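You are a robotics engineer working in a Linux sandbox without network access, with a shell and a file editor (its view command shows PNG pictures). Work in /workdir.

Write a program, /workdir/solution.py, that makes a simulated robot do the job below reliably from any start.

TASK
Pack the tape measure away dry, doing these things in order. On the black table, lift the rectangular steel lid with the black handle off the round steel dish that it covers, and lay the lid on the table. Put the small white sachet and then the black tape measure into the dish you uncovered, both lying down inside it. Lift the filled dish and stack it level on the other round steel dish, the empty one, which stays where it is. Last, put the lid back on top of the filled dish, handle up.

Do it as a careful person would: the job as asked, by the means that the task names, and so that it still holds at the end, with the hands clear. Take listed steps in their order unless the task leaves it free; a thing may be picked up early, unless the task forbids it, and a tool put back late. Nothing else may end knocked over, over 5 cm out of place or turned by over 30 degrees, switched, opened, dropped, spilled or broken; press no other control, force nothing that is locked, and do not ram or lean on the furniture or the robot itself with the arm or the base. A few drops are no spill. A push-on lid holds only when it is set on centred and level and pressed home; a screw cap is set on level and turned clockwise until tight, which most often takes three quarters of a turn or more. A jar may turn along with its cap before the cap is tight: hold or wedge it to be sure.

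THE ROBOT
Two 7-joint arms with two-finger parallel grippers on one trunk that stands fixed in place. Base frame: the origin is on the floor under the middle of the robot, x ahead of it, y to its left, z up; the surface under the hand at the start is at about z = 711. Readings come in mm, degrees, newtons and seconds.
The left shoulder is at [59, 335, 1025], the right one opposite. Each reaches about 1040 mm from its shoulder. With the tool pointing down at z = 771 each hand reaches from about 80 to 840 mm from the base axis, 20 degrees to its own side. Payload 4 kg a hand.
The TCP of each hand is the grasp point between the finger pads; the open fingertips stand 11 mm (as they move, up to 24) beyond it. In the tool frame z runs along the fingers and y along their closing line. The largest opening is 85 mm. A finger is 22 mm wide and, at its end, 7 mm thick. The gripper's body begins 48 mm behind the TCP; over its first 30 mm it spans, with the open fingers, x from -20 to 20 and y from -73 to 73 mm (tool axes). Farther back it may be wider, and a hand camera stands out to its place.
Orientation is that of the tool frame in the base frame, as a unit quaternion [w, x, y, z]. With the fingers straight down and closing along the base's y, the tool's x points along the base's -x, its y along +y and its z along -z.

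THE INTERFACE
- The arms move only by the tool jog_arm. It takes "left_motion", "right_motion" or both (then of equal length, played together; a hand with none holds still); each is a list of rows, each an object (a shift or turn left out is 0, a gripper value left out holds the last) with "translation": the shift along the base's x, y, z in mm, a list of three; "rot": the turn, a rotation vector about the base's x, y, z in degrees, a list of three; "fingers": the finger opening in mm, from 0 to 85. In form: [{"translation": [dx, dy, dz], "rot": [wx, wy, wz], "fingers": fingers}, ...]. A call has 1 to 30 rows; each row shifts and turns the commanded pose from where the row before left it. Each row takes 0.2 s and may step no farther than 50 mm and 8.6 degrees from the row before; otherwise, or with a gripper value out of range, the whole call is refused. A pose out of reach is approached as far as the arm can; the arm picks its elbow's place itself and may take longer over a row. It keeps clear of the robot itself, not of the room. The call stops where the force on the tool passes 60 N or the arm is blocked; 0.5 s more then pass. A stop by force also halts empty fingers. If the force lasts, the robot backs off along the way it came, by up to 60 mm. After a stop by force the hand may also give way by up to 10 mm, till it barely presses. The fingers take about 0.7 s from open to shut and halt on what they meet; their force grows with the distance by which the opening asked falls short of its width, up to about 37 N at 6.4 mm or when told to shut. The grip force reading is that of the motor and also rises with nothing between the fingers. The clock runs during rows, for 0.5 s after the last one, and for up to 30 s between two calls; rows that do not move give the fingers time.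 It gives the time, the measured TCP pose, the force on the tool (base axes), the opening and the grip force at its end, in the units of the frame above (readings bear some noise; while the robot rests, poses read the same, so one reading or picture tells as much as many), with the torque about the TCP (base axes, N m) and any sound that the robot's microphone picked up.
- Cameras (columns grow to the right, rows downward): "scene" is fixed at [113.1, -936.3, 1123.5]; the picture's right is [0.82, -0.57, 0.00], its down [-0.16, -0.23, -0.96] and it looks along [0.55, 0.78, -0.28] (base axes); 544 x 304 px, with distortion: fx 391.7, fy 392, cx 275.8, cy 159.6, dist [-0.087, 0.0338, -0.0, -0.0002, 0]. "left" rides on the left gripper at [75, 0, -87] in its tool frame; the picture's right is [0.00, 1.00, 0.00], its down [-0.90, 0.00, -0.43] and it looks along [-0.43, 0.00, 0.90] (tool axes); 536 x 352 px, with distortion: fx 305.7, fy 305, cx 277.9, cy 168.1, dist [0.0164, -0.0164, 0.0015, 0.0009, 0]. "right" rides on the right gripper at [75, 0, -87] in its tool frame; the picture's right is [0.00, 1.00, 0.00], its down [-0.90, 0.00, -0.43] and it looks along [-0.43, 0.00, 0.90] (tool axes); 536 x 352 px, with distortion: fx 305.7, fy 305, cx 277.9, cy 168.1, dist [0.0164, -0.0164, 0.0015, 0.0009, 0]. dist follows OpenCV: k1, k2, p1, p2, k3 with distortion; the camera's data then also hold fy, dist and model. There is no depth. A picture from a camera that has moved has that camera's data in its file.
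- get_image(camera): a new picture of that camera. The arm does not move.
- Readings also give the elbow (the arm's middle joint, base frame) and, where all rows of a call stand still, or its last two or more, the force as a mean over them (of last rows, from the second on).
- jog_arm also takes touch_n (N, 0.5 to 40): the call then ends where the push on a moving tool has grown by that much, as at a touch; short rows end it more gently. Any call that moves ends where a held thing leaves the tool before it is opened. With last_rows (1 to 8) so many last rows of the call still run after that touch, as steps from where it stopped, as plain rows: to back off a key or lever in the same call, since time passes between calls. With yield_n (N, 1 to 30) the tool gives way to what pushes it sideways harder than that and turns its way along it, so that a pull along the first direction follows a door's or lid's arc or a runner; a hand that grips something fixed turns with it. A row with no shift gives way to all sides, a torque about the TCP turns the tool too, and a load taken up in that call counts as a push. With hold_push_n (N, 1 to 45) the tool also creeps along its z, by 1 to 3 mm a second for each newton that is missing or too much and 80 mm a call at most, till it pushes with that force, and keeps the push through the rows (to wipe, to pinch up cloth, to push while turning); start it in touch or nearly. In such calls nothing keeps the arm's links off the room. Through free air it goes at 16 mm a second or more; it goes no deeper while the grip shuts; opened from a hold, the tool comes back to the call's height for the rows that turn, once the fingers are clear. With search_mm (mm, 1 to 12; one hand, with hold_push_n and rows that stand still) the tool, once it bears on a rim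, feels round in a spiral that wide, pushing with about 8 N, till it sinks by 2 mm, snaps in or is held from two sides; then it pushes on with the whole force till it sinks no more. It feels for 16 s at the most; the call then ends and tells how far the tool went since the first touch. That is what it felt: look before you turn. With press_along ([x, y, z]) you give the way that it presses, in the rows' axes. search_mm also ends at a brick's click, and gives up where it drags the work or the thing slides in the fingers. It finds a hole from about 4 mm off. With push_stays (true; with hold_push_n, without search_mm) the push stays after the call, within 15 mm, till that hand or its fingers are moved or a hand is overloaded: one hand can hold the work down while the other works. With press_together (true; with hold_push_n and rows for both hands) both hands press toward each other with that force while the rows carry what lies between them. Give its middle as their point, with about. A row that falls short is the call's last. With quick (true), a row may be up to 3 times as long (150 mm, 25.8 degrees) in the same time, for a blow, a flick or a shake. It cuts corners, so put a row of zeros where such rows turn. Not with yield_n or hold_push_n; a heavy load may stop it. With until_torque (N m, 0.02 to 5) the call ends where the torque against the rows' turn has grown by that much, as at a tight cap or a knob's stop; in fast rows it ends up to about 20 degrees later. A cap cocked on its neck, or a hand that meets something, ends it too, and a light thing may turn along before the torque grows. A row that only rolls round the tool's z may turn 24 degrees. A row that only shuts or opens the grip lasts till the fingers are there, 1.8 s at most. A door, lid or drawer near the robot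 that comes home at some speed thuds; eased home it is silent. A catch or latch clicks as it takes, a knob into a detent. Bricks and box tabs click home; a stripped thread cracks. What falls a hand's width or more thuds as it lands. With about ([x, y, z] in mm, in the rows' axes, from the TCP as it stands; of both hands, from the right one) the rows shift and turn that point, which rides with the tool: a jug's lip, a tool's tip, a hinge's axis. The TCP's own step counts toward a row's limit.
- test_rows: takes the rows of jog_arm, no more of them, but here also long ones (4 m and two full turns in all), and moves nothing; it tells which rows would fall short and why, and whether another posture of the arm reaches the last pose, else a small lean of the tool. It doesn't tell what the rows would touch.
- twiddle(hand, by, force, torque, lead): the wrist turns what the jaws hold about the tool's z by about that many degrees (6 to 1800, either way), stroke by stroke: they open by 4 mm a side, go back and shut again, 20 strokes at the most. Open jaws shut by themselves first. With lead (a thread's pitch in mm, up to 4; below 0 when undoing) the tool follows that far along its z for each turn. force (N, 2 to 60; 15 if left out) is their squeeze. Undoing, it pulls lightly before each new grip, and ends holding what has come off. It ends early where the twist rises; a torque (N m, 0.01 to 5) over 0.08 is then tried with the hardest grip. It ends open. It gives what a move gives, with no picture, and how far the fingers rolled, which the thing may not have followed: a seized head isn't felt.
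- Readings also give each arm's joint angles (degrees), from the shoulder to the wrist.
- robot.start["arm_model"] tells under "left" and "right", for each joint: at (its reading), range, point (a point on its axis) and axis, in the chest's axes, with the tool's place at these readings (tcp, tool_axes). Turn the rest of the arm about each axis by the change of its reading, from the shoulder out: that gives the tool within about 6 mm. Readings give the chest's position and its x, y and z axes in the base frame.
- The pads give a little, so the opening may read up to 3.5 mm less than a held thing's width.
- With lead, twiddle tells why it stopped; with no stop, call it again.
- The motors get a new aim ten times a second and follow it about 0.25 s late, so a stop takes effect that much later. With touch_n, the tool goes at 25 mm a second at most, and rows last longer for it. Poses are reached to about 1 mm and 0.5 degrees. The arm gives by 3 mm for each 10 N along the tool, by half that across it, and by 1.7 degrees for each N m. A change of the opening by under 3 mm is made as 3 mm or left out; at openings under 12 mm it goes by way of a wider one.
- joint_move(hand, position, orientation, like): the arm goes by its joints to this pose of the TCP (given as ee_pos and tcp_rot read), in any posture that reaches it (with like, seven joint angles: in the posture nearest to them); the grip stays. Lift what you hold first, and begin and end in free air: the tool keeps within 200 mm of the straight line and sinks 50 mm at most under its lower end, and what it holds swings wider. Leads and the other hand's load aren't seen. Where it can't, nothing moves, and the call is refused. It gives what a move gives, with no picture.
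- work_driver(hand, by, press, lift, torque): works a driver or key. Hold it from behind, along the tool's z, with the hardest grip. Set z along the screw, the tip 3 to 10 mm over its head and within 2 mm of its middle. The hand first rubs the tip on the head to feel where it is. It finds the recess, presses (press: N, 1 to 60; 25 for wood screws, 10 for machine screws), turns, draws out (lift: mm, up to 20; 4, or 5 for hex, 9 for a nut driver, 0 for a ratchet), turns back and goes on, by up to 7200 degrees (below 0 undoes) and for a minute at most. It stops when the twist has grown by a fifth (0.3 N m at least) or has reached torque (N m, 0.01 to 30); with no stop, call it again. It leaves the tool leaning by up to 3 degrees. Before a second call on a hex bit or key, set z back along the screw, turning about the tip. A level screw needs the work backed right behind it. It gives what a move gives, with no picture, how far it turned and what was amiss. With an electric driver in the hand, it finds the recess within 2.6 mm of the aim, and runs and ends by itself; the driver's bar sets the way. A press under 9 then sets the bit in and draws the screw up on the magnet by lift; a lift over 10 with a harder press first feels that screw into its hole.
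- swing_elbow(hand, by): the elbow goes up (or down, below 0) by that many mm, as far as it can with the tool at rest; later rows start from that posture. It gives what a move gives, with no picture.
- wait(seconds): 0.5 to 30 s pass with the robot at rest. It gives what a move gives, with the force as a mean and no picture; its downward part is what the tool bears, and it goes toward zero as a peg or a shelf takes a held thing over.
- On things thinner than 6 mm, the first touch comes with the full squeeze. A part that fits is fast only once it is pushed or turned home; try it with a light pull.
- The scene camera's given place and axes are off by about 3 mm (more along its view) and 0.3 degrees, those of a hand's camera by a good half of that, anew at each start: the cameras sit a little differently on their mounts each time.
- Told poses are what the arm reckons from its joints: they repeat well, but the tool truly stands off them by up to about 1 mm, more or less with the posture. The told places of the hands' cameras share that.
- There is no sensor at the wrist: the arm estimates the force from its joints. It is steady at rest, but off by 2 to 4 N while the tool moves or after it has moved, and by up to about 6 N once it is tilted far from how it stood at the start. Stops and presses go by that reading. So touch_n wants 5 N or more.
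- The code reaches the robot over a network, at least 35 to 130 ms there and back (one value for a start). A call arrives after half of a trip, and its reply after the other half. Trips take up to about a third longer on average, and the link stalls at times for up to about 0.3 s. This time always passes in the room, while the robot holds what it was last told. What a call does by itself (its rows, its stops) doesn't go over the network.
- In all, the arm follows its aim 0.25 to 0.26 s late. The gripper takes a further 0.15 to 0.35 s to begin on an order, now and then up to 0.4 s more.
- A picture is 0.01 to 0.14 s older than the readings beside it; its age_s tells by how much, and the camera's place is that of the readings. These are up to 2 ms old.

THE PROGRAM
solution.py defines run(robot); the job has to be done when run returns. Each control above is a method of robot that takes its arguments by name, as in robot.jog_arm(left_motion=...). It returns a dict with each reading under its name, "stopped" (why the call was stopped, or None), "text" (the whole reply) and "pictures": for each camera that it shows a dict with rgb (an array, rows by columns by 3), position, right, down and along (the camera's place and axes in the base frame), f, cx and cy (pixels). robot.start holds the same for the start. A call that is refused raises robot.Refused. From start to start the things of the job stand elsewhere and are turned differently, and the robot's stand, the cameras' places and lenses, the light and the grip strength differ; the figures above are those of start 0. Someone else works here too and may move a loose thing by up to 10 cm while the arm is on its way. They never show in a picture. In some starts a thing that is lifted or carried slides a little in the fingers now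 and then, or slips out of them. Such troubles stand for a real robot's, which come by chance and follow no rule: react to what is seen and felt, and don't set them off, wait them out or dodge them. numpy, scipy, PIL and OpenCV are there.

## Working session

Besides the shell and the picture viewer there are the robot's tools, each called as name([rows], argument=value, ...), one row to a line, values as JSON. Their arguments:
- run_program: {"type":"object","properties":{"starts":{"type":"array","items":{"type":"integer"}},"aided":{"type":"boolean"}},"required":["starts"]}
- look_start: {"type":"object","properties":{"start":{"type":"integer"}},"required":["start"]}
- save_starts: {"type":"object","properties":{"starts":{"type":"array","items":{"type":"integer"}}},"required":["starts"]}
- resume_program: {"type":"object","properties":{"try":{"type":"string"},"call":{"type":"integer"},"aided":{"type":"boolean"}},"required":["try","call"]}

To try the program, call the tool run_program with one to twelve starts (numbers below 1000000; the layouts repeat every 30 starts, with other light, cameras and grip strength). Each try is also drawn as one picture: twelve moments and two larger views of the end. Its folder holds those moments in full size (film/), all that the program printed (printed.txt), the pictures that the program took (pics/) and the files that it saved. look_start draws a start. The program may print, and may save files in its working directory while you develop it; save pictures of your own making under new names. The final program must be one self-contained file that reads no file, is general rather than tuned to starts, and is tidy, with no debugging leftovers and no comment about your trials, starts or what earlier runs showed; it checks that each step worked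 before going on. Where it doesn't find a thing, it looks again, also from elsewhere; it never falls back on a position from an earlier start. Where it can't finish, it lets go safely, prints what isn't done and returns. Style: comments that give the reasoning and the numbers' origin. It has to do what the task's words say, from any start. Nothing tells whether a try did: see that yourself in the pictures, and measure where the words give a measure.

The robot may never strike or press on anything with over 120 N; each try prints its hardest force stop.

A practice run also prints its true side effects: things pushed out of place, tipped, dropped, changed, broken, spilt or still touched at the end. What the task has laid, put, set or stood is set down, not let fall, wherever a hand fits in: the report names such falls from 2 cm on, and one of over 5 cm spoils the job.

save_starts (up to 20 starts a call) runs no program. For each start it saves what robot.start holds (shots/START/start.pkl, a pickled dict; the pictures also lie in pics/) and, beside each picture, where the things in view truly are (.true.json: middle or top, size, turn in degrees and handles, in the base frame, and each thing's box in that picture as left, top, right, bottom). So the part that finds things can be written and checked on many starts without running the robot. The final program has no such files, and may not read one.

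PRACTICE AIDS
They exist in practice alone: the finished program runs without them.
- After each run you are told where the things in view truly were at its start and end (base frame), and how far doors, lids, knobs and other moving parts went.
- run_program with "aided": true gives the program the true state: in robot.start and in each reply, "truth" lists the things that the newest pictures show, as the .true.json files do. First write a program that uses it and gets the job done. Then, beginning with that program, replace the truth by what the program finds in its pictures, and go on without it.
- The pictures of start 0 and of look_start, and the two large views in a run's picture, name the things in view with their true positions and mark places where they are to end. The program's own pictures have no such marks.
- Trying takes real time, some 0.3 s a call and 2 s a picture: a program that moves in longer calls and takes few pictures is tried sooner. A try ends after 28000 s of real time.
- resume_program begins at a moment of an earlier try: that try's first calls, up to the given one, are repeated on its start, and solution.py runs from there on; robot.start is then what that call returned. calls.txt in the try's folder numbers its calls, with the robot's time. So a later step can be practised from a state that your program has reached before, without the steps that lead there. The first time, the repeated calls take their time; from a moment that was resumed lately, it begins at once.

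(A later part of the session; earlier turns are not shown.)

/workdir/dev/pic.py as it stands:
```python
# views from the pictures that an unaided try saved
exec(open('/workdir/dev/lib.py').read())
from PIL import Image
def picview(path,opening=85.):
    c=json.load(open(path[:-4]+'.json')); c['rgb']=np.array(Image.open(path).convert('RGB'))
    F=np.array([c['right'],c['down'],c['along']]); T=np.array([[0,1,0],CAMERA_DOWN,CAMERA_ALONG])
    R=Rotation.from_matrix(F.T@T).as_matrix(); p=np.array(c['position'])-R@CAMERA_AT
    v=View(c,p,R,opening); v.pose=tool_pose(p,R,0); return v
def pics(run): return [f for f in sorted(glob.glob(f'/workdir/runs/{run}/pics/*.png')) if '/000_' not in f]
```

run_program(starts=[1200,1201,1202,1203,1204,1205,1207,1208,1210,1211,1213,1216])

```text
start 1200: the program ran to its end; ended at 326 s after 218 calls; force stops 0; side effects: none; picture: runs/037_start1200/film.png
truly, at the start (base frame, mm): parts bath lid middle [586.0, 63.0, 772.0], turned 90.0 degrees; black card table top [666.0, -66.0, 711.0], turned 90.0 degrees; desiccant sachet middle [849.0, -44.0, 713.0], turned 109.0 degrees; steel parts dish middle [586.0, 63.0, 732.0], turned 90.0 degrees; tape measure middle [498.0, -165.0, 728.0], turned -138.0 degrees; steel parts dish middle [876.0, 216.0, 732.0], turned -48.0 degrees; tape hook middle [471.0, -157.0, 725.0], slid to -0.0 (shut 0.0, open 210.0); tape lock slide middle [482.0, -142.0, 725.0], slid to 0.0 (shut 0.0, open 6.0); yellow square head middle [388.0, -190.0, 721.0], slid to 0.0 (shut -20.0, open 301.0); square lock nut middle [379.0, -179.0, 724.0], turned to 180.0 degrees (shut 0.0, open 180.0); mobile phone middle [681.0, -121.0, 716.0], turned 57.0 degrees; short bush bracket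 middle [377.0, -419.0, 780.0], turned to 0.0 degrees (shut 0.0, open 45.0); combination square middle [381.0, -40.0, 717.0], turned 76.0 degrees; sway bar middle [818.0, -490.0, 757.0], turned 99.0 degrees; loom connector middle [878.0, -320.0, 802.0], turned to -1.1 degrees (shut -15.0, open 60.0)
truly, at the end (base frame, mm): parts bath lid middle [879.0, 214.0, 791.0], turned -139.0 degrees; black card table top [666.0, -66.0, 711.0], turned 90.0 degrees; steel parts dish middle [876.0, 216.0, 746.0], turned 132.0 degrees; steel parts dish middle [876.0, 216.0, 732.0], turned -48.0 degrees; short bush bracket middle [377.0, -419.0, 780.0], turned to 0.0 degrees (shut 0.0, open 45.0); blue bleed nipple cap middle [627.0, -470.0, 788.0], turned 99.0 degrees; test supply middle [563.0, 540.0, 763.0], turned 90.0 degrees; far sway bar arm middle [284.0, -544.0, 753.0], turned to -0.0 degrees (shut 0.0, open 25.0); test supply plug middle [417.0, 670.0, 811.0], turned 90.0 degrees; yellow square head middle [394.0, -191.0, 721.0], slid to -0.0 (shut -20.0, open 301.0); test supply cord middle [447.0, 643.0, 731.0]; test supply power key middle [645.0, 576.0, 738.0], slid to -0.0 (shut 0.0, open 2.0); sway bar middle [818.0, -490.0, 757.0], turned 99.0 degrees
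truly, parts that move: tape hook slides from 0 (shut) to 210 (open) mm: -0 at the start, -0 to -0 on the way, -0 at the end; tape lock slide slides from 0 (shut) to 6 (open) mm: 0 at the start, 0 to 0.1 on the way, 0.1 at the end; yellow square head slides from -20 (shut) to 301 (open) mm: 0 at the start, 0 to 0 on the way, -0 at the end; square lock nut turns from 0 (shut) to 180 (open) degrees: 180 at the start, 180 to 180 on the way, 180 at the end; short bush bracket turns from 0 (shut) to 45 (open) degrees: 0 at the start, 0 to 0 on the way, 0 at the end; loom connector turns from -15 (shut) to 60 (open) degrees: -1.1 at the start, -1.1 to -1.1 on the way, -1.1 at the end; far sway bar arm turns from 0 (shut) to 25 (open) degrees: -0 at the start, -0 to -0 on the way, -0 at the end; test supply power key slides from 0 (shut) to 2 (open) mm: -0 at the start, -0 to -0 on the way, -0 at the end
Trouble: the dish slid in the fingers.
The tape measure is packed away.

start 1201: the program ran to its end; ended at 245 s after 173 calls; force stops 0; side effects: none; picture: runs/037_start1201/film.png
truly, at the start (base frame, mm): parts bath lid middle [536.0, 63.0, 772.0], turned 90.0 degrees; black card table top [616.0, -66.0, 711.0], turned 90.0 degrees; desiccant sachet middle [844.0, 206.0, 713.0], turned -13.0 degrees; steel parts dish middle [536.0, 63.0, 732.0], turned 90.0 degrees; tape measure middle [487.0, -159.0, 728.0], turned 117.0 degrees; steel parts dish middle [638.0, 280.0, 732.0], turned 24.0 degrees; tape lock slide middle [513.0, -149.0, 725.0], slid to 0.0 (shut 0.0, open 6.0); tape hook middle [502.0, -135.0, 725.0], slid to -0.0 (shut 0.0, open 210.0); mobile phone middle [631.0, -121.0, 716.0], turned 57.0 degrees; yellow square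 head middle [338.0, -190.0, 721.0], slid to 0.0 (shut -20.0, open 301.0); square lock nut middle [329.0, -179.0, 724.0], turned to 180.0 degrees (shut 0.0, open 180.0); test supply middle [513.0, 540.0, 763.0], turned 90.0 degrees; blue bleed nipple cap middle [577.0, -470.0, 788.0], turned 99.0 degrees; combination square middle [331.0, -40.0, 717.0], turned 76.0 degrees; short bush bracket middle [327.0, -419.0, 780.0], turned to 0.0 degrees (shut 0.0, open 45.0); sway bar middle [768.0, -490.0, 757.0], turned 99.0 degrees
truly, at the end (base frame, mm): parts bath lid middle [639.0, 278.0, 790.0], turned 121.0 degrees; black card table top [616.0, -66.0, 711.0], turned 90.0 degrees; steel parts dish middle [638.0, 280.0, 746.0], turned 113.0 degrees; steel parts dish middle [638.0, 280.0, 732.0], turned 24.0 degrees; short bush bracket middle [327.0, -419.0, 780.0], turned to 0.0 degrees (shut 0.0, open 45.0); blue bleed nipple cap middle [577.0, -470.0, 788.0], turned 99.0 degrees; test supply middle [513.0, 540.0, 763.0], turned 90.0 degrees; far sway bar arm middle [234.0, -544.0, 753.0], turned to -0.0 degrees (shut 0.0, open 25.0); yellow square head middle [338.0, -190.0, 721.0], slid to 0.0 (shut -20.0, open 301.0); test supply cord middle [397.0, 643.0, 731.0]; square lock nut middle [329.0, -179.0, 724.0], turned to 180.0 degrees (shut 0.0, open 180.0); sway bar middle [768.0, -490.0, 757.0], turned 99.0 degrees; red test probe middle [750.0, 497.0, 722.0], turned -90.0 degrees
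truly, parts that move: tape lock slide slides from 0 (shut) to 6 (open) mm: 0 at the start, 0 to 0 on the way, 0 at the end; tape hook slides from 0 (shut) to 210 (open) mm: -0 at the start, -0 to -0 on the way, -0 at the end; yellow square head slides from -20 (shut) to 301 (open) mm: 0 at the start, 0 to 0 on the way, 0 at the end; square lock nut turns from 0 (shut) to 180 (open) degrees: 180 at the start, 180 to 180 on the way, 180 at the end; short bush bracket turns from 0 (shut) to 45 (open) degrees: 0 at the start, 0 to 0 on the way, 0 at the end; far sway bar arm turns from 0 (shut) to 25 (open) degrees: -0 at the start, -0 to -0 on the way, -0 at the end; phone power key slides from 0 (shut) to 1 (open) mm: -0 at the start, -0 to -0 on the way, -0 at the end; loom connector turns from -15 (shut) to 60 (open) degrees: -1.1 at the start, -1.1 to -1.1 on the way, -1.1 at the end
The tape measure is packed away.

start 1202: the program ran to its end; ended at 294 s after 194 calls; force stops 0; side effects: none; picture: runs/037_start1202/film.png
truly, at the start (base frame, mm): parts bath lid middle [536.0, 63.0, 772.0], turned 90.0 degrees; black card table top [616.0, -66.0, 711.0], turned 90.0 degrees; desiccant sachet middle [759.0, 11.0, 713.0], turned 169.0 degrees; steel parts dish middle [536.0, 63.0, 732.0], turned 90.0 degrees; tape measure middle [469.0, -102.0, 728.0], turned -138.0 degrees; steel parts dish middle [860.0, 174.0, 732.0], turned -101.0 degrees; tape hook middle [442.0, -94.0, 725.0], slid to -0.0 (shut 0.0, open 210.0); tape lock slide middle [453.0, -79.0, 725.0], slid to 0.0 (shut 0.0, open 6.0); yellow square head middle [338.0, -190.0, 721.0], slid to -0.0 (shut -20.0, open 301.0); mobile phone middle [631.0, -121.0, 716.0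], turned 57.0 degrees; square lock nut middle [329.0, -179.0, 724.0], turned to 180.0 degrees (shut 0.0, open 180.0); short bush bracket middle [327.0, -419.0, 780.0], turned to 0.0 degrees (shut 0.0, open 45.0); sway bar middle [768.0, -490.0, 757.0], turned 99.0 degrees; combination square middle [331.0, -40.0, 717.0], turned 76.0 degrees; loom connector middle [828.0, -320.0, 802.0], turned to -1.1 degrees (shut -15.0, open 60.0); loom tail middle [873.0, -373.0, 800.0], turned to 0.0 degrees (shut -50.0, open 50.0)
truly, at the end (base frame, mm): parts bath lid middle [862.0, 175.0, 790.0], turned -111.0 degrees; black card table top [616.0, -66.0, 711.0], turned 90.0 degrees; steel parts dish middle [860.0, 174.0, 746.0], turned -168.0 degrees; steel parts dish middle [860.0, 174.0, 732.0], turned -100.0 degrees; short bush bracket middle [327.0, -419.0, 780.0], turned to 0.0 degrees (shut 0.0, open 45.0); blue bleed nipple cap middle [577.0, -470.0, 788.0], turned 99.0 degrees; test supply middle [513.0, 540.0, 763.0], turned 90.0 degrees; test supply plug middle [367.0, 670.0, 811.0], turned 90.0 degrees; far sway bar arm middle [234.0, -544.0, 753.0], turned to -0.0 degrees (shut 0.0, open 25.0); yellow square head middle [338.0, -190.0, 721.0], slid to -0.0 (shut -20.0, open 301.0); sway bar middle [768.0, -490.0, 757.0], turned 99.0 degrees; red test probe middle [750.0, 497.0, 722.0], turned -90.0 degrees
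truly, parts that move: tape hook slides from 0 (shut) to 210 (open) mm: -0 at the start, -0 to -0 on the way, -0 at the end; tape lock slide slides from 0 (shut) to 6 (open) mm: 0 at the start, 0 to 0 on the way, 0 at the end; yellow square head slides from -20 (shut) to 301 (open) mm: -0 at the start, -0 to -0 on the way, -0 at the end; square lock nut turns from 0 (shut) to 180 (open) degrees: 180 at the start, 180 to 180 on the way, 180 at the end; short bush bracket turns from 0 (shut) to 45 (open) degrees: 0 at the start, 0 to 0 on the way, 0 at the end; loom connector turns from -15 (shut) to 60 (open) degrees: -1.1 at the start, -1.1 to -1.1 on the way, -1.1 at the end; loom tail turns from -50 (shut) to 50 (open) degrees: 0 at the start, 0 to 0 on the way, 0 at the end; far sway bar arm turns from 0 (shut) to 25 (open) degrees: -0 at the start, -0 to -0 on the way, -0 at the end
The tape measure is packed away.

start 1203: the program ran to its end; ended at 324 s after 217 calls; force stops 0; side effects: none; picture: runs/037_start1203/film.png
truly, at the start (base frame, mm): parts bath lid middle [536.0, 114.0, 772.0], turned 90.0 degrees; black card table top [616.0, -16.0, 711.0], turned 90.0 degrees; desiccant sachet middle [943.0, 81.0, 713.0], turned -141.0 degrees; steel parts dish middle [536.0, 114.0, 732.0], turned 90.0 degrees; tape measure middle [456.0, -119.0, 728.0], turned 7.0 degrees; steel parts dish middle [711.0, 142.0, 732.0], turned -13.0 degrees; tape lock slide middle [456.0, -147.0, 725.0], slid to 0.0 (shut 0.0, open 6.0); tape hook middle [474.0, -141.0, 725.0], slid to -0.0 (shut 0.0, open 210.0); square lock nut middle [329.0, -129.0, 724.0], turned to 180.0 degrees (shut 0.0, open 180.0); yellow square head middle [338.0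, -140.0, 721.0], slid to 0.0 (shut -20.0, open 301.0); test supply middle [513.0, 590.0, 763.0], turned 90.0 degrees; combination square middle [331.0, 10.0, 717.0], turned 76.0 degrees; mobile phone middle [632.0, -71.0, 716.0], turned 57.0 degrees; short bush bracket middle [327.0, -369.0, 780.0], turned to 0.0 degrees (shut 0.0, open 45.0); red test probe middle [750.0, 547.0, 722.0], turned -90.0 degrees; blue bleed nipple cap middle [577.0, -420.0, 788.0], turned 99.0 degrees
truly, at the end (base frame, mm): parts bath lid middle [712.0, 145.0, 790.0], turned 120.0 degrees; black card table top [616.0, -16.0, 711.0], turned 90.0 degrees; steel parts dish middle [710.0, 141.0, 746.0], turned 46.0 degrees; steel parts dish middle [710.0, 141.0, 732.0], turned -12.0 degrees; short bush bracket middle [327.0, -369.0, 780.0], turned to 0.0 degrees (shut 0.0, open 45.0); blue bleed nipple cap middle [577.0, -420.0, 788.0], turned 99.0 degrees; test supply middle [513.0, 590.0, 763.0], turned 90.0 degrees; far sway bar arm middle [234.0, -493.0, 753.0], turned to -0.0 degrees (shut 0.0, open 25.0); test supply plug middle [367.0, 720.0, 811.0], turned 90.0 degrees; sway bar middle [769.0, -440.0, 757.0], turned 99.0 degrees; yellow square head middle [338.0, -140.0, 721.0], slid to 0.0 (shut -20.0, open 301.0); square lock nut middle [329.0, -129.0, 724.0], turned to 180.0 degrees (shut 0.0, open 180.0)
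truly, parts that move: tape lock slide slides from 0 (shut) to 6 (open) mm: 0 at the start, 0 to 0 on the way, 0 at the end; tape hook slides from 0 (shut) to 210 (open) mm: -0 at the start, -0 to -0 on the way, -0 at the end; square lock nut turns from 0 (shut) to 180 (open) degrees: 180 at the start, 180 to 180 on the way, 180 at the end; yellow square head slides from -20 (shut) to 301 (open) mm: 0 at the start, 0 to 0 on the way, 0 at the end; short bush bracket turns from 0 (shut) to 45 (open) degrees: 0 at the start, 0 to 0 on the way, 0 at the end; far sway bar arm turns from 0 (shut) to 25 (open) degrees: -0 at the start, -0 to -0 on the way, -0 at the end; caliper lock screw turns from 0 (shut) to 120 (open) degrees: 0 at the start, 0 to 0 on the way, 0 at the end; loom connector turns from -15 (shut) to 60 (open) degrees: -1.1 at the start, -1.1 to -1.1 on the way, -1.1 at the end
Trouble: the left hand did not arrive: out of reach.
The tape measure is packed away.

start 1204: the program ran to its end; ended at 464 s after 326 calls; force stops 0; side effects: none; picture: runs/037_start1204/film.png
truly, at the start (base frame, mm): parts bath lid middle [586.0, 64.0, 772.0], turned 90.0 degrees; black card table top [666.0, -66.0, 711.0], turned 90.0 degrees; desiccant sachet middle [912.0, -19.0, 713.0], turned 39.0 degrees; steel parts dish middle [586.0, 64.0, 732.0], turned 90.0 degrees; tape measure middle [495.0, -71.0, 728.0], turned 134.0 degrees; steel parts dish middle [772.0, 164.0, 732.0], turned 60.0 degrees; yellow square head middle [388.0, -190.0, 721.0], slid to -0.0 (shut -20.0, open 301.0); tape lock slide middle [517.0, -54.0, 725.0], slid to 0.0 (shut 0.0, open 6.0); tape hook middle [502.0, -44.0, 725.0], slid to -0.0 (shut 0.0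, open 210.0); short bush bracket middle [377.0, -419.0, 780.0], turned to 0.0 degrees (shut 0.0, open 45.0); mobile phone middle [682.0, -121.0, 716.0], turned 57.0 degrees; combination square middle [381.0, -40.0, 717.0], turned 76.0 degrees; sway bar middle [819.0, -490.0, 757.0], turned 99.0 degrees; test supply middle [563.0, 540.0, 763.0], turned 90.0 degrees; loom connector middle [878.0, -320.0, 802.0], turned to -1.1 degrees (shut -15.0, open 60.0)
truly, at the end (base frame, mm): parts bath lid middle [769.0, 166.0, 790.0], turned 180.0 degrees; black card table top [666.0, -66.0, 711.0], turned 90.0 degrees; steel parts dish middle [771.0, 167.0, 746.0], turned 120.0 degrees; tape measure middle [799.0, 184.0, 756.0], turned 9.0 degrees; steel parts dish middle [771.0, 167.0, 732.0], turned 60.0 degrees; short bush bracket middle [377.0, -419.0, 780.0], turned to 0.0 degrees (shut 0.0, open 45.0); blue bleed nipple cap middle [627.0, -470.0, 788.0], turned 99.0 degrees; test supply middle [563.0, 540.0, 763.0], turned 90.0 degrees; far sway bar arm middle [284.0, -543.0, 753.0], turned to -0.0 degrees (shut 0.0, open 25.0); test supply plug middle [417.0, 670.0, 811.0], turned 90.0 degrees; yellow square head middle [388.0, -190.0, 721.0], slid to -0.0 (shut -20.0, open 301.0); test supply power key middle [645.0, 576.0, 738.0], slid to -0.0 (shut 0.0, open 2.0); sway bar middle [819.0, -490.0, 757.0], turned 99.0 degrees
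truly, parts that move: yellow square head slides from -20 (shut) to 301 (open) mm: -0 at the start, -0 to -0 on the way, -0 at the end; tape lock slide slides from 0 (shut) to 6 (open) mm: 0 at the start, 0 to 0 on the way, 0 at the end; tape hook slides from 0 (shut) to 210 (open) mm: -0 at the start, -0 to -0 on the way, -0 at the end; short bush bracket turns from 0 (shut) to 45 (open) degrees: 0 at the start, 0 to 0 on the way, 0 at the end; loom connector turns from -15 (shut) to 60 (open) degrees: -1.1 at the start, -1.1 to -1.1 on the way, -1.1 at the end; far sway bar arm turns from 0 (shut) to 25 (open) degrees: -0 at the start, -0 to -0 on the way, -0 at the end; square lock nut turns from 0 (shut) to 180 (open) degrees: 180 at the start, 180 to 180 on the way, 180 at the end; test supply power key slides from 0 (shut) to 2 (open) mm: -0 at the start, -0 to -0 on the way, -0 at the end
Trouble: the sachet slipped out of the fingers.
Trouble: the sachet slipped out of the fingers.
Trouble: the dish slid in the fingers.
The tape measure is packed away.

start 1205: the program ran to its end; ended at 272 s after 181 calls; force stops 0; side effects: none; picture: runs/037_start1205/film.png
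truly, at the start (base frame, mm): parts bath lid middle [586.0, 113.0, 772.0], turned 90.0 degrees; black card table top [666.0, -16.0, 711.0], turned 90.0 degrees; desiccant sachet middle [811.0, 92.0, 713.0], turned 44.0 degrees; steel parts dish middle [586.0, 113.0, 732.0], turned 90.0 degrees; tape measure middle [482.0, -36.0, 728.0], turned -94.0 degrees; steel parts dish middle [946.0, 238.0, 732.0], turned -80.0 degrees; test supply middle [563.0, 590.0, 763.0], turned 90.0 degrees; tape hook middle [457.0, -49.0, 725.0], slid to -0.0 (shut 0.0, open 210.0); tape lock slide middle [454.0, -31.0, 725.0], slid to 0.0 (shut 0.0, open 6.0); square lock nut middle [379.0, -129.0, 724.0], turned to 180.0 degrees (shut 0.0, open 180.0); yellow square head middle [388.0, -140.0, 721.0], slid to -0.0 (shut -20.0, open 301.0); combination square middle [381.0, 10.0, 717.0], turned 76.0 degrees; test supply plug middle [417.0, 720.0, 811.0], turned 90.0 degrees; short bush bracket middle [377.0, -369.0, 780.0], turned to 0.0 degrees (shut 0.0, open 45.0); test supply cord middle [447.0, 693.0, 731.0]; mobile phone middle [681.0, -71.0, 716.0], turned 57.0 degrees
truly, at the end (base frame, mm): parts bath lid middle [948.0, 240.0, 790.0], turned 150.0 degrees; black card table top [666.0, -16.0, 711.0], turned 90.0 degrees; steel parts dish middle [946.0, 238.0, 746.0], turned 64.0 degrees; tape measure middle [938.0, 219.0, 756.0], turned 153.0 degrees; steel parts dish middle [946.0, 238.0, 732.0], turned -80.0 degrees; short bush bracket middle [377.0, -369.0, 780.0], turned to 0.0 degrees (shut 0.0, open 45.0); blue bleed nipple cap middle [627.0, -420.0, 788.0], turned 99.0 degrees; far sway bar arm middle [284.0, -494.0, 753.0], turned to -0.0 degrees (shut 0.0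, open 25.0); test supply middle [563.0, 590.0, 763.0], turned 90.0 degrees; test supply plug middle [417.0, 720.0, 811.0], turned 90.0 degrees; yellow square head middle [388.0, -140.0, 721.0], slid to -0.0 (shut -20.0, open 301.0); square lock nut middle [379.0, -129.0, 724.0], turned to 180.0 degrees (shut 0.0, open 180.0); test supply cord middle [447.0, 693.0, 731.0]; sway bar middle [818.0, -440.0, 757.0], turned 99.0 degrees
truly, parts that move: tape hook slides from 0 (shut) to 210 (open) mm: -0 at the start, -0 to -0 on the way, -0 at the end; tape lock slide slides from 0 (shut) to 6 (open) mm: 0 at the start, 0 to 0 on the way, 0 at the end; square lock nut turns from 0 (shut) to 180 (open) degrees: 180 at the start, 180 to 180 on the way, 180 at the end; yellow square head slides from -20 (shut) to 301 (open) mm: -0 at the start, -0 to -0 on the way, -0 at the end; short bush bracket turns from 0 (shut) to 45 (open) degrees: 0 at the start, 0 to 0 on the way, 0 at the end; far sway bar arm turns from 0 (shut) to 25 (open) degrees: -0 at the start, -0 to -0 on the way, -0 at the end; phone power key slides from 0 (shut) to 1 (open) mm: -0 at the start, -0 to -0 on the way, -0 at the end; phone volume key slides from 0 (shut) to 1 (open) mm: -0 at the start, -0 to -0 on the way, -0 at the end
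The tape measure is packed away.

start 1207: the program ran to its end; ended at 329 s after 211 calls; force stops 0; side effects: none; picture: runs/037_start1207/film.png
truly, at the start (base frame, mm): parts bath lid middle [814.0, 36.0, 772.0], turned -90.0 degrees; black card table top [734.0, 166.0, 711.0], turned -90.0 degrees; desiccant sachet middle [380.0, 142.0, 713.0], turned -15.0 degrees; steel parts dish middle [814.0, 36.0, 732.0], turned -90.0 degrees; tape measure middle [876.0, 175.0, 728.0], turned 22.0 degrees; steel parts dish middle [472.0, -103.0, 732.0], turned -61.0 degrees; loom connector middle [522.0, 420.0, 802.0], turned to -1.1 degrees (shut -15.0, open 60.0); caliper slider middle [447.0, 247.0, 719.0], slid to 55.0 (shut 0.0, open 150.0); caliper lock screw middle [437.0, 225.0, 716.0], turned to 0.0 degrees (shut 0.0, open 120.0); dial caliper middle [429.0, 255.0, 714.0], turned -170.0 degrees; caliper thumb wheel middle [417.0, 255.0, 715.0], turned to 573.0 degrees (shut -20.0, open 1600.0); loom tail middle [477.0, 473.0, 800.0], turned to 0.0 degrees (shut -50.0, open 50.0); long bush bracket middle [368.0, 415.0, 768.0], turned to -0.0 degrees (shut 0.0, open 60.0); phone power key middle [674.0, 224.0, 717.0], slid to -0.0 (shut 0.0, open 1.0); phone volume key middle [701.0, 266.0, 717.0], slid to -0.0 (shut 0.0, open 1.0); mobile phone middle [719.0, 221.0, 716.0], turned -123.0 degrees
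truly, at the end (base frame, mm): parts bath lid middle [476.0, -106.0, 791.0], turned -50.0 degrees; black card table top [734.0, 166.0, 711.0], turned -90.0 degrees; steel parts dish middle [472.0, -103.0, 746.0], turned -77.0 degrees; tape measure middle [474.0, -113.0, 756.0], turned 94.0 degrees; steel parts dish middle [472.0, -103.0, 732.0], turned -61.0 degrees; loom tail middle [477.0, 473.0, 800.0], turned to 0.0 degrees (shut -50.0, open 50.0); loom connector middle [522.0, 420.0, 802.0], turned to -1.1 degrees (shut -15.0, open 60.0); long bush bracket middle [368.0, 415.0, 768.0], turned to -0.0 degrees (shut 0.0, open 60.0); caliper slider middle [447.0, 247.0, 719.0], slid to 55.0 (shut 0.0, open 150.0); dial caliper middle [429.0, 255.0, 714.0], turned -170.0 degrees; sway bar middle [582.0, 590.0, 757.0], turned -81.0 degrees; red test probe middle [600.0, -397.0, 722.0], turned 90.0 degrees; two-core probe lead middle [668.0, -558.0, 714.0]
truly, parts that move: loom connector turns from -15 (shut) to 60 (open) degrees: -1.1 at the start, -1.1 to -1.1 on the way, -1.1 at the end; caliper slider slides from 0 (shut) to 150 (open) mm: 55 at the start, 55 to 55 on the way, 55 at the end; caliper lock screw turns from 0 (shut) to 120 (open) degrees: 0 at the start, 0 to 0 on the way, 0 at the end; caliper thumb wheel turns from -20 (shut) to 1600 (open) degrees: 573 at the start, 573 to 573 on the way, 573 at the end; loom tail turns from -50 (shut) to 50 (open) degrees: 0 at the start, 0 to 0 on the way, 0 at the end; long bush bracket turns from 0 (shut) to 60 (open) degrees: -0 at the start, -0 to -0 on the way, -0 at the end; phone power key slides from 0 (shut) to 1 (open) mm: -0 at the start, -0 to -0 on the way, -0 at the end; phone volume key slides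 from 0 (shut) to 1 (open) mm: -0 at the start, -0 to -0 on the way, -0 at the end
Trouble: the dish slipped out of the fingers.
The tape measure is packed away.

start 1208: the program ran to its end; ended at 303 s after 213 calls; force stops 0; side effects: none; picture: runs/037_start1208/film.png
truly, at the start (base frame, mm): parts bath lid middle [636.0, 114.0, 772.0], turned 90.0 degrees; black card table top [716.0, -16.0, 711.0], turned 90.0 degrees; desiccant sachet middle [943.0, 71.0, 713.0], turned 56.0 degrees; steel parts dish middle [636.0, 114.0, 732.0], turned 90.0 degrees; tape measure middle [593.0, -35.0, 728.0], turned -81.0 degrees; steel parts dish middle [884.0, 275.0, 732.0], turned 59.0 degrees; tape hook middle [572.0, -53.0, 725.0], slid to -0.0 (shut 0.0, open 210.0); tape lock slide middle [565.0, -36.0, 725.0], slid to 0.0 (shut 0.0, open 6.0); square lock nut middle [429.0, -128.0, 724.0], turned to 180.0 degrees (shut 0.0, open 180.0); yellow square head middle [438.0, -140.0, 721.0], slid to -0.0 (shut -20.0, open 301.0); combination square middle [431.0, 10.0, 717.0], turned 76.0 degrees; test supply middle [613.0, 590.0, 763.0], turned 90.0 degrees; short bush bracket middle [427.0, -369.0, 780.0], turned to 0.0 degrees (shut 0.0, open 45.0); mobile phone middle [732.0, -71.0, 716.0], turned 57.0 degrees; test supply power key middle [695.0, 626.0, 738.0], slid to -0.0 (shut 0.0, open 2.0); test supply plug middle [467.0, 720.0, 811.0], turned 90.0 degrees
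truly, at the end (base frame, mm): parts bath lid middle [885.0, 272.0, 791.0], turned -129.0 degrees; black card table top [716.0, -16.0, 711.0], turned 90.0 degrees; steel parts dish middle [884.0, 275.0, 746.0], turned 90.0 degrees; steel parts dish middle [884.0, 275.0, 732.0], turned 59.0 degrees; short bush bracket middle [427.0, -369.0, 780.0], turned to 0.0 degrees (shut 0.0, open 45.0); far sway bar arm middle [334.0, -493.0, 753.0], turned to -0.0 degrees (shut 0.0, open 25.0); blue bleed nipple cap middle [677.0, -420.0, 788.0], turned 99.0 degrees; test supply middle [613.0, 590.0, 763.0], turned 90.0 degrees; test supply plug middle [467.0, 720.0, 811.0], turned 90.0 degrees; yellow square head middle [438.0, -140.0, 721.0], slid to -0.0 (shut -20.0, open 301.0); test supply cord middle [497.0, 693.0, 731.0]; test supply power key middle [695.0, 626.0, 738.0], slid to -0.0 (shut 0.0, open 2.0)
truly, parts that move: tape hook slides from 0 (shut) to 210 (open) mm: -0 at the start, -0 to -0 on the way, -0 at the end; tape lock slide slides from 0 (shut) to 6 (open) mm: 0 at the start, 0 to 0 on the way, 0 at the end; square lock nut turns from 0 (shut) to 180 (open) degrees: 180 at the start, 180 to 180 on the way, 180 at the end; yellow square head slides from -20 (shut) to 301 (open) mm: -0 at the start, -0 to -0 on the way, -0 at the end; short bush bracket turns from 0 (shut) to 45 (open) degrees: 0 at the start, 0 to 0 on the way, 0 at the end; test supply power key slides from 0 (shut) to 2 (open) mm: -0 at the start, -0 to -0 on the way, -0 at the end; far sway bar arm turns from 0 (shut) to 25 (open) degrees: -0 at the start, -0 to -0 on the way, -0 at the end; phone volume key slides from 0 (shut) to 1 (open) mm: -0 at the start, -0 to -0 on the way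, -0 at the end
Trouble: the sachet is no longer under the hand.
The tape measure is packed away.

start 1210: the program ran to its end; ended at 317 s after 213 calls; force stops 0; side effects: none; picture: runs/037_start1210/film.png
truly, at the start (base frame, mm): parts bath lid middle [814.0, 36.0, 772.0], turned -90.0 degrees; black card table top [734.0, 166.0, 711.0], turned -90.0 degrees; desiccant sachet middle [432.0, -49.0, 713.0], turned 69.0 degrees; steel parts dish middle [814.0, 36.0, 732.0], turned -90.0 degrees; tape measure middle [886.0, 244.0, 728.0], turned -116.0 degrees; steel parts dish middle [757.0, -193.0, 732.0], turned -115.0 degrees; loom connector middle [522.0, 420.0, 802.0], turned to -1.1 degrees (shut -15.0, open 60.0); loom tail middle [477.0, 473.0, 800.0], turned to 0.0 degrees (shut -50.0, open 50.0); caliper slider middle [447.0, 247.0, 719.0], slid to 55.0 (shut 0.0, open 150.0); caliper lock screw middle [437.0, 225.0, 716.0], turned to 0.0 degrees (shut 0.0, open 120.0); dial caliper middle [429.0, 255.0, 714.0], turned -170.0 degrees; caliper thumb wheel middle [417.0, 255.0, 715.0], turned to 573.0 degrees (shut -20.0, open 1600.0); long bush bracket middle [368.0, 415.0, 768.0], turned to -0.0 degrees (shut 0.0, open 60.0); red test probe middle [600.0, -397.0, 722.0], turned 90.0 degrees; phone power key middle [674.0, 224.0, 717.0], slid to -0.0 (shut 0.0, open 1.0); phone volume key middle [701.0, 266.0, 717.0], slid to -0.0 (shut 0.0, open 1.0)
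truly, at the end (base frame, mm): parts bath lid middle [755.0, -192.0, 790.0], turned -60.0 degrees; black card table top [734.0, 166.0, 711.0], turned -90.0 degrees; desiccant sachet middle [728.0, -175.0, 741.0], turned 149.0 degrees; steel parts dish middle [757.0, -193.0, 746.0], turned -90.0 degrees; tape measure middle [775.0, -202.0, 756.0], turned -121.0 degrees; steel parts dish middle [757.0, -193.0, 732.0], turned -114.0 degrees; loom tail middle [477.0, 473.0, 800.0], turned to 0.0 degrees (shut -50.0, open 50.0); loom connector middle [522.0, 420.0, 802.0], turned to -1.1 degrees (shut -15.0, open 60.0); long bush bracket middle [368.0, 415.0, 768.0], turned to -0.0 degrees (shut 0.0, open 60.0); caliper slider middle [447.0, 247.0, 719.0], slid to 55.0 (shut 0.0, open 150.0); dial caliper middle [429.0, 255.0, 714.0], turned -170.0 degrees; sway bar middle [582.0, 590.0, 757.0], turned -81.0 degrees; red test probe middle [600.0, -397.0, 722.0], turned 90.0 degrees; two-core probe lead middle [668.0, -558.0, 714.0]; blue bleed nipple cap middle [773.0, 570.0, 788.0], turned -81.0 degrees
truly, parts that move: loom connector turns from -15 (shut) to 60 (open) degrees: -1.1 at the start, -1.1 to -1.1 on the way, -1.1 at the end; loom tail turns from -50 (shut) to 50 (open) degrees: 0 at the start, 0 to 0 on the way, 0 at the end; caliper slider slides from 0 (shut) to 150 (open) mm: 55 at the start, 55 to 55 on the way, 55 at the end; caliper lock screw turns from 0 (shut) to 120 (open) degrees: 0 at the start, 0 to 0 on the way, 0 at the end; caliper thumb wheel turns from -20 (shut) to 1600 (open) degrees: 573 at the start, 573 to 573 on the way, 573 at the end; long bush bracket turns from 0 (shut) to 60 (open) degrees: -0 at the start, -0 to -0 on the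 way, -0 at the end; phone power key slides from 0 (shut) to 1 (open) mm: -0 at the start, -0 to -0 on the way, -0 at the end; phone volume key slides from 0 (shut) to 1 (open) mm: -0 at the start, -0 to -0 on the way, -0 at the end
Trouble: the tape slipped out of the fingers.
The tape measure is packed away.

start 1211: the program ran to its end; ended at 318 s after 222 calls; force stops 0; side effects: none; picture: runs/037_start1211/film.png
truly, at the start (base frame, mm): parts bath lid middle [764.0, 86.0, 772.0], turned -90.0 degrees; black card table top [684.0, 216.0, 711.0], turned -90.0 degrees; desiccant sachet middle [323.0, 173.0, 713.0], turned 140.0 degrees; steel parts dish middle [764.0, 86.0, 732.0], turned -90.0 degrees; tape measure middle [856.0, 265.0, 728.0], turned -88.0 degrees; steel parts dish middle [559.0, -148.0, 732.0], turned -8.0 degrees; loom connector middle [472.0, 470.0, 802.0], turned to -1.1 degrees (shut -15.0, open 60.0); caliper slider middle [397.0, 297.0, 719.0], slid to 55.0 (shut 0.0, open 150.0); caliper lock screw middle [387.0, 275.0, 716.0], turned to 0.0 degrees (shut 0.0, open 120.0); loom tail middle [427.0, 523.0, 800.0], turned to 0.0 degrees (shut -50.0, open 50.0); dial caliper middle [379.0, 305.0, 714.0], turned -170.0 degrees; caliper thumb wheel middle [367.0, 305.0, 715.0], turned to 573.0 degrees (shut -20.0, open 1600.0); long bush bracket middle [318.0, 465.0, 768.0], turned to -0.0 degrees (shut 0.0, open 60.0); phone power key middle [624.0, 274.0, 717.0], slid to -0.0 (shut 0.0, open 1.0); phone volume key middle [651.0, 316.0, 717.0], slid to -0.0 (shut 0.0, open 1.0); mobile phone middle [669.0, 271.0, 716.0], turned -123.0 degrees
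truly, at the end (base frame, mm): parts bath lid middle [556.0, -144.0, 790.0], turned -60.0 degrees; black card table top [684.0, 216.0, 711.0], turned -90.0 degrees; desiccant sachet middle [533.0, -166.0, 741.0], turned 121.0 degrees; steel parts dish middle [559.0, -148.0, 746.0], turned -89.0 degrees; tape measure middle [576.0, -141.0, 756.0], turned -60.0 degrees; steel parts dish middle [559.0, -148.0, 732.0], turned -8.0 degrees; loom connector middle [472.0, 470.0, 802.0], turned to -1.1 degrees (shut -15.0, open 60.0); loom tail middle [427.0, 523.0, 800.0], turned to 0.0 degrees (shut -50.0, open 50.0); long bush bracket middle [318.0, 465.0, 768.0], turned to -0.0 degrees (shut 0.0, open 60.0); caliper slider middle [397.0, 297.0, 719.0], slid to 55.0 (shut 0.0, open 150.0); dial caliper middle [379.0, 305.0, 714.0], turned -170.0 degrees; red test probe middle [550.0, -347.0, 722.0], turned 90.0 degrees; sway bar middle [532.0, 640.0, 757.0], turned -81.0 degrees; two-core probe lead middle [618.0, -508.0, 714.0]; tape hook middle [562.0, -166.0, 753.0], slid to -0.0 (shut 0.0, open 210.0); tape lock slide middle [550.0, -152.0, 753.0], slid to 0.0 (shut 0.0, open 6.0)
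truly, parts that move: loom connector turns from -15 (shut) to 60 (open) degrees: -1.1 at the start, -1.1 to -1.1 on the way, -1.1 at the end; caliper slider slides from 0 (shut) to 150 (open) mm: 55 at the start, 55 to 55 on the way, 55 at the end; caliper lock screw turns from 0 (shut) to 120 (open) degrees: 0 at the start, 0 to 0 on the way, 0 at the end; loom tail turns from -50 (shut) to 50 (open) degrees: 0 at the start, 0 to 0 on the way, 0 at the end; caliper thumb wheel turns from -20 (shut) to 1600 (open) degrees: 573 at the start, 573 to 573 on the way, 573 at the end; long bush bracket turns from 0 (shut) to 60 (open) degrees: -0 at the start, -0 to -0 on the way, -0 at the end; phone power key slides from 0 (shut) to 1 (open) mm: -0 at the start, -0 to -0 on the way, -0 at the end; phone volume key slides from 0 (shut) to 1 (open) mm: -0 at the start, -0 to -0 on the way, -0 at the end
Trouble: the sachet is no longer under the hand.
The tape measure is packed away.

start 1213: the program ran to its end; ended at 365 s after 281 calls; force stops 0; side effects: none; picture: runs/037_start1213/film.png
truly, at the start (base frame, mm): parts bath lid middle [814.0, 36.0, 772.0], turned -90.0 degrees; black card table top [734.0, 166.0, 711.0], turned -90.0 degrees; desiccant sachet middle [435.0, 7.0, 713.0], turned 113.0 degrees; steel parts dish middle [814.0, 36.0, 732.0], turned -90.0 degrees; tape measure middle [857.0, 235.0, 728.0], turned -168.0 degrees; steel parts dish middle [611.0, -64.0, 732.0], turned -75.0 degrees; caliper slider middle [447.0, 247.0, 719.0], slid to 55.0 (shut 0.0, open 150.0); caliper lock screw middle [437.0, 225.0, 716.0], turned to 0.0 degrees (shut 0.0, open 120.0); loom connector middle [522.0, 420.0, 802.0],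 turned to -1.1 degrees (shut -15.0, open 60.0); dial caliper middle [429.0, 255.0, 714.0], turned -170.0 degrees; caliper thumb wheel middle [417.0, 255.0, 715.0], turned to 573.0 degrees (shut -20.0, open 1600.0); phone power key middle [674.0, 224.0, 717.0], slid to -0.0 (shut 0.0, open 1.0); loom tail middle [477.0, 473.0, 800.0], turned to 0.0 degrees (shut -50.0, open 50.0); long bush bracket middle [368.0, 415.0, 768.0], turned to -0.0 degrees (shut 0.0, open 60.0); phone volume key middle [701.0, 266.0, 717.0], slid to -0.0 (shut 0.0, open 1.0); mobile phone middle [719.0, 221.0, 716.0], turned -123.0 degrees
truly, at the end (base frame, mm): parts bath lid middle [612.0, -61.0, 791.0], turned -90.0 degrees; black card table top [734.0, 166.0, 711.0], turned -90.0 degrees; steel parts dish middle [611.0, -64.0, 746.0], turned -100.0 degrees; steel parts dish middle [611.0, -64.0, 732.0], turned -75.0 degrees; loom tail middle [477.0, 473.0, 800.0], turned to 0.0 degrees (shut -50.0, open 50.0); loom connector middle [522.0, 420.0, 802.0], turned to -1.1 degrees (shut -15.0, open 60.0); long bush bracket middle [368.0, 415.0, 768.0], turned to -0.0 degrees (shut 0.0, open 60.0); caliper slider middle [447.0, 247.0, 719.0], slid to 55.0 (shut 0.0, open 150.0); dial caliper middle [429.0, 255.0, 714.0], turned -170.0 degrees; sway bar middle [582.0, 590.0, 757.0], turned -81.0 degrees; red test probe middle [600.0, -397.0, 722.0], turned 90.0 degrees; two-core probe lead middle [668.0, -558.0, 714.0]
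truly, parts that move: caliper slider slides from 0 (shut) to 150 (open) mm: 55 at the start, 55 to 55 on the way, 55 at the end; caliper lock screw turns from 0 (shut) to 120 (open) degrees: 0 at the start, 0 to 0 on the way, 0 at the end; loom connector turns from -15 (shut) to 60 (open) degrees: -1.1 at the start, -1.1 to -1.1 on the way, -1.1 at the end; caliper thumb wheel turns from -20 (shut) to 1600 (open) degrees: 573 at the start, 573 to 573 on the way, 573 at the end; phone power key slides from 0 (shut) to 1 (open) mm: -0 at the start, -0 to -0 on the way, -0 at the end; loom tail turns from -50 (shut) to 50 (open) degrees: 0 at the start, 0 to 0 on the way, 0 at the end; long bush bracket turns from 0 (shut) to 60 (open) degrees: -0 at the start, -0 to -0 on the way, -0 at the end; phone volume key slides from 0 (shut) to 1 (open) mm: -0 at the start, -0 to -0 on the way, -0 at the end
Trouble: the sachet slipped out of the fingers.
Trouble: the sachet is not between the fingers.
Trouble: the sachet is not between the fingers.
The tape measure is packed away.

start 1216: the program ran to its end; ended at 289 s after 182 calls; force stops 0; side effects: none; picture: runs/037_start1216/film.png
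truly, at the start (base frame, mm): parts bath lid middle [814.0, 36.0, 772.0], turned -90.0 degrees; black card table top [734.0, 166.0, 711.0], turned -90.0 degrees; desiccant sachet middle [545.0, 63.0, 713.0], turned 156.0 degrees; steel parts dish middle [814.0, 36.0, 732.0], turned -90.0 degrees; tape measure middle [856.0, 179.0, 728.0], turned 100.0 degrees; steel parts dish middle [457.0, -173.0, 732.0], turned -160.0 degrees; loom connector middle [522.0, 420.0, 802.0], turned to -1.1 degrees (shut -15.0, open 60.0); loom tail middle [477.0, 473.0, 800.0], turned to 0.0 degrees (shut -50.0, open 50.0); long bush bracket middle [368.0, 415.0, 768.0], turned to -0.0 degrees (shut 0.0, open 60.0); sway bar middle [582.0, 590.0, 757.0], turned -81.0 degrees; caliper slider middle [447.0, 247.0, 719.0], slid to 55.0 (shut 0.0, open 150.0); dial caliper middle [429.0, 255.0, 714.0], turned -170.0 degrees; caliper thumb wheel middle [417.0, 255.0, 715.0], turned to 573.0 degrees (shut -20.0, open 1600.0); caliper lock screw middle [437.0, 225.0, 716.0], turned to 0.0 degrees (shut 0.0, open 120.0); phone power key middle [674.0, 224.0, 717.0], slid to -0.0 (shut 0.0, open 1.0); phone volume key middle [701.0, 266.0, 717.0], slid to -0.0 (shut 0.0, open 1.0)
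truly, at the end (base frame, mm): parts bath lid middle [458.0, -175.0, 790.0], turned -60.0 degrees; black card table top [734.0, 166.0, 711.0], turned -90.0 degrees; desiccant sachet middle [427.0, -190.0, 741.0], turned -152.0 degrees; steel parts dish middle [457.0, -174.0, 746.0], turned -61.0 degrees; tape measure middle [479.0, -173.0, 756.0], turned 119.0 degrees; steel parts dish middle [457.0, -173.0, 732.0], turned -160.0 degrees; loom tail middle [477.0, 473.0, 800.0], turned to 0.0 degrees (shut -50.0, open 50.0); loom connector middle [522.0, 420.0, 802.0], turned to -1.1 degrees (shut -15.0, open 60.0); long bush bracket middle [368.0, 415.0, 768.0], turned to -0.0 degrees (shut 0.0, open 60.0); caliper slider middle [447.0, 247.0, 719.0], slid to 55.0 (shut 0.0, open 150.0); dial caliper middle [429.0, 255.0, 714.0], turned -170.0 degrees; sway bar middle [582.0, 590.0, 757.0], turned -81.0 degrees; red test probe middle [600.0, -397.0, 722.0], turned 90.0 degrees; tape lock slide middle [505.0, -163.0, 753.0], slid to 0.0 (shut 0.0, open 6.0); tape hook middle [493.0, -149.0, 753.0], slid to -0.0 (shut 0.0, open 210.0); two-core probe lead middle [668.0, -558.0, 714.0]
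truly, parts that move: loom connector turns from -15 (shut) to 60 (open) degrees: -1.1 at the start, -1.1 to -1.1 on the way, -1.1 at the end; loom tail turns from -50 (shut) to 50 (open) degrees: 0 at the start, 0 to 0 on the way, 0 at the end; long bush bracket turns from 0 (shut) to 60 (open) degrees: -0 at the start, -0 to -0 on the way, -0 at the end; caliper slider slides from 0 (shut) to 150 (open) mm: 55 at the start, 55 to 55 on the way, 55 at the end; caliper thumb wheel turns from -20 (shut) to 1600 (open) degrees: 573 at the start, 573 to 573 on the way, 573 at the end; caliper lock screw turns from 0 (shut) to 120 (open) degrees: 0 at the start, 0 to 0 on the way, 0 at the end; phone power key slides from 0 (shut) to 1 (open) mm: -0 at the start, -0 to -0 on the way, -0 at the end; phone volume key slides from 0 (shut) to 1 (open) mm: -0 at the start, -0 to -0 on the way, -0 at the end
The tape measure is packed away.
```

```bash
cd /workdir && python3 dev/ends.py 037
```

```text
037_start1200 dish tilt 0.6 lid tilt 1.9 off 4.6
037_start1201 dish tilt 0.8 lid tilt 2.3 off 1.4
037_start1202 dish tilt 0.4 lid tilt 2.1 off 1.3
037_start1203 dish tilt 2.8 lid tilt 1.6 off 4.0
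037_start1204 dish tilt 0.3 lid tilt 1.9 off 3.0
037_start1205 dish tilt 0.5 lid tilt 3.8 off 2.2
037_start1207 dish tilt 0.8 lid tilt 0.3 off 0.5
037_start1208 dish tilt 0.8 lid tilt 2.7 off 2.7
037_start1210 dish tilt 1.7 lid tilt 1.4 off 1.2
037_start1211 dish tilt 1.3 lid tilt 3.4 off 0.9
037_start1213 dish tilt 1.1 lid tilt 0.1 off 1.8
037_start1216 dish tilt 0.7 lid tilt 3.5 off 1.6
```

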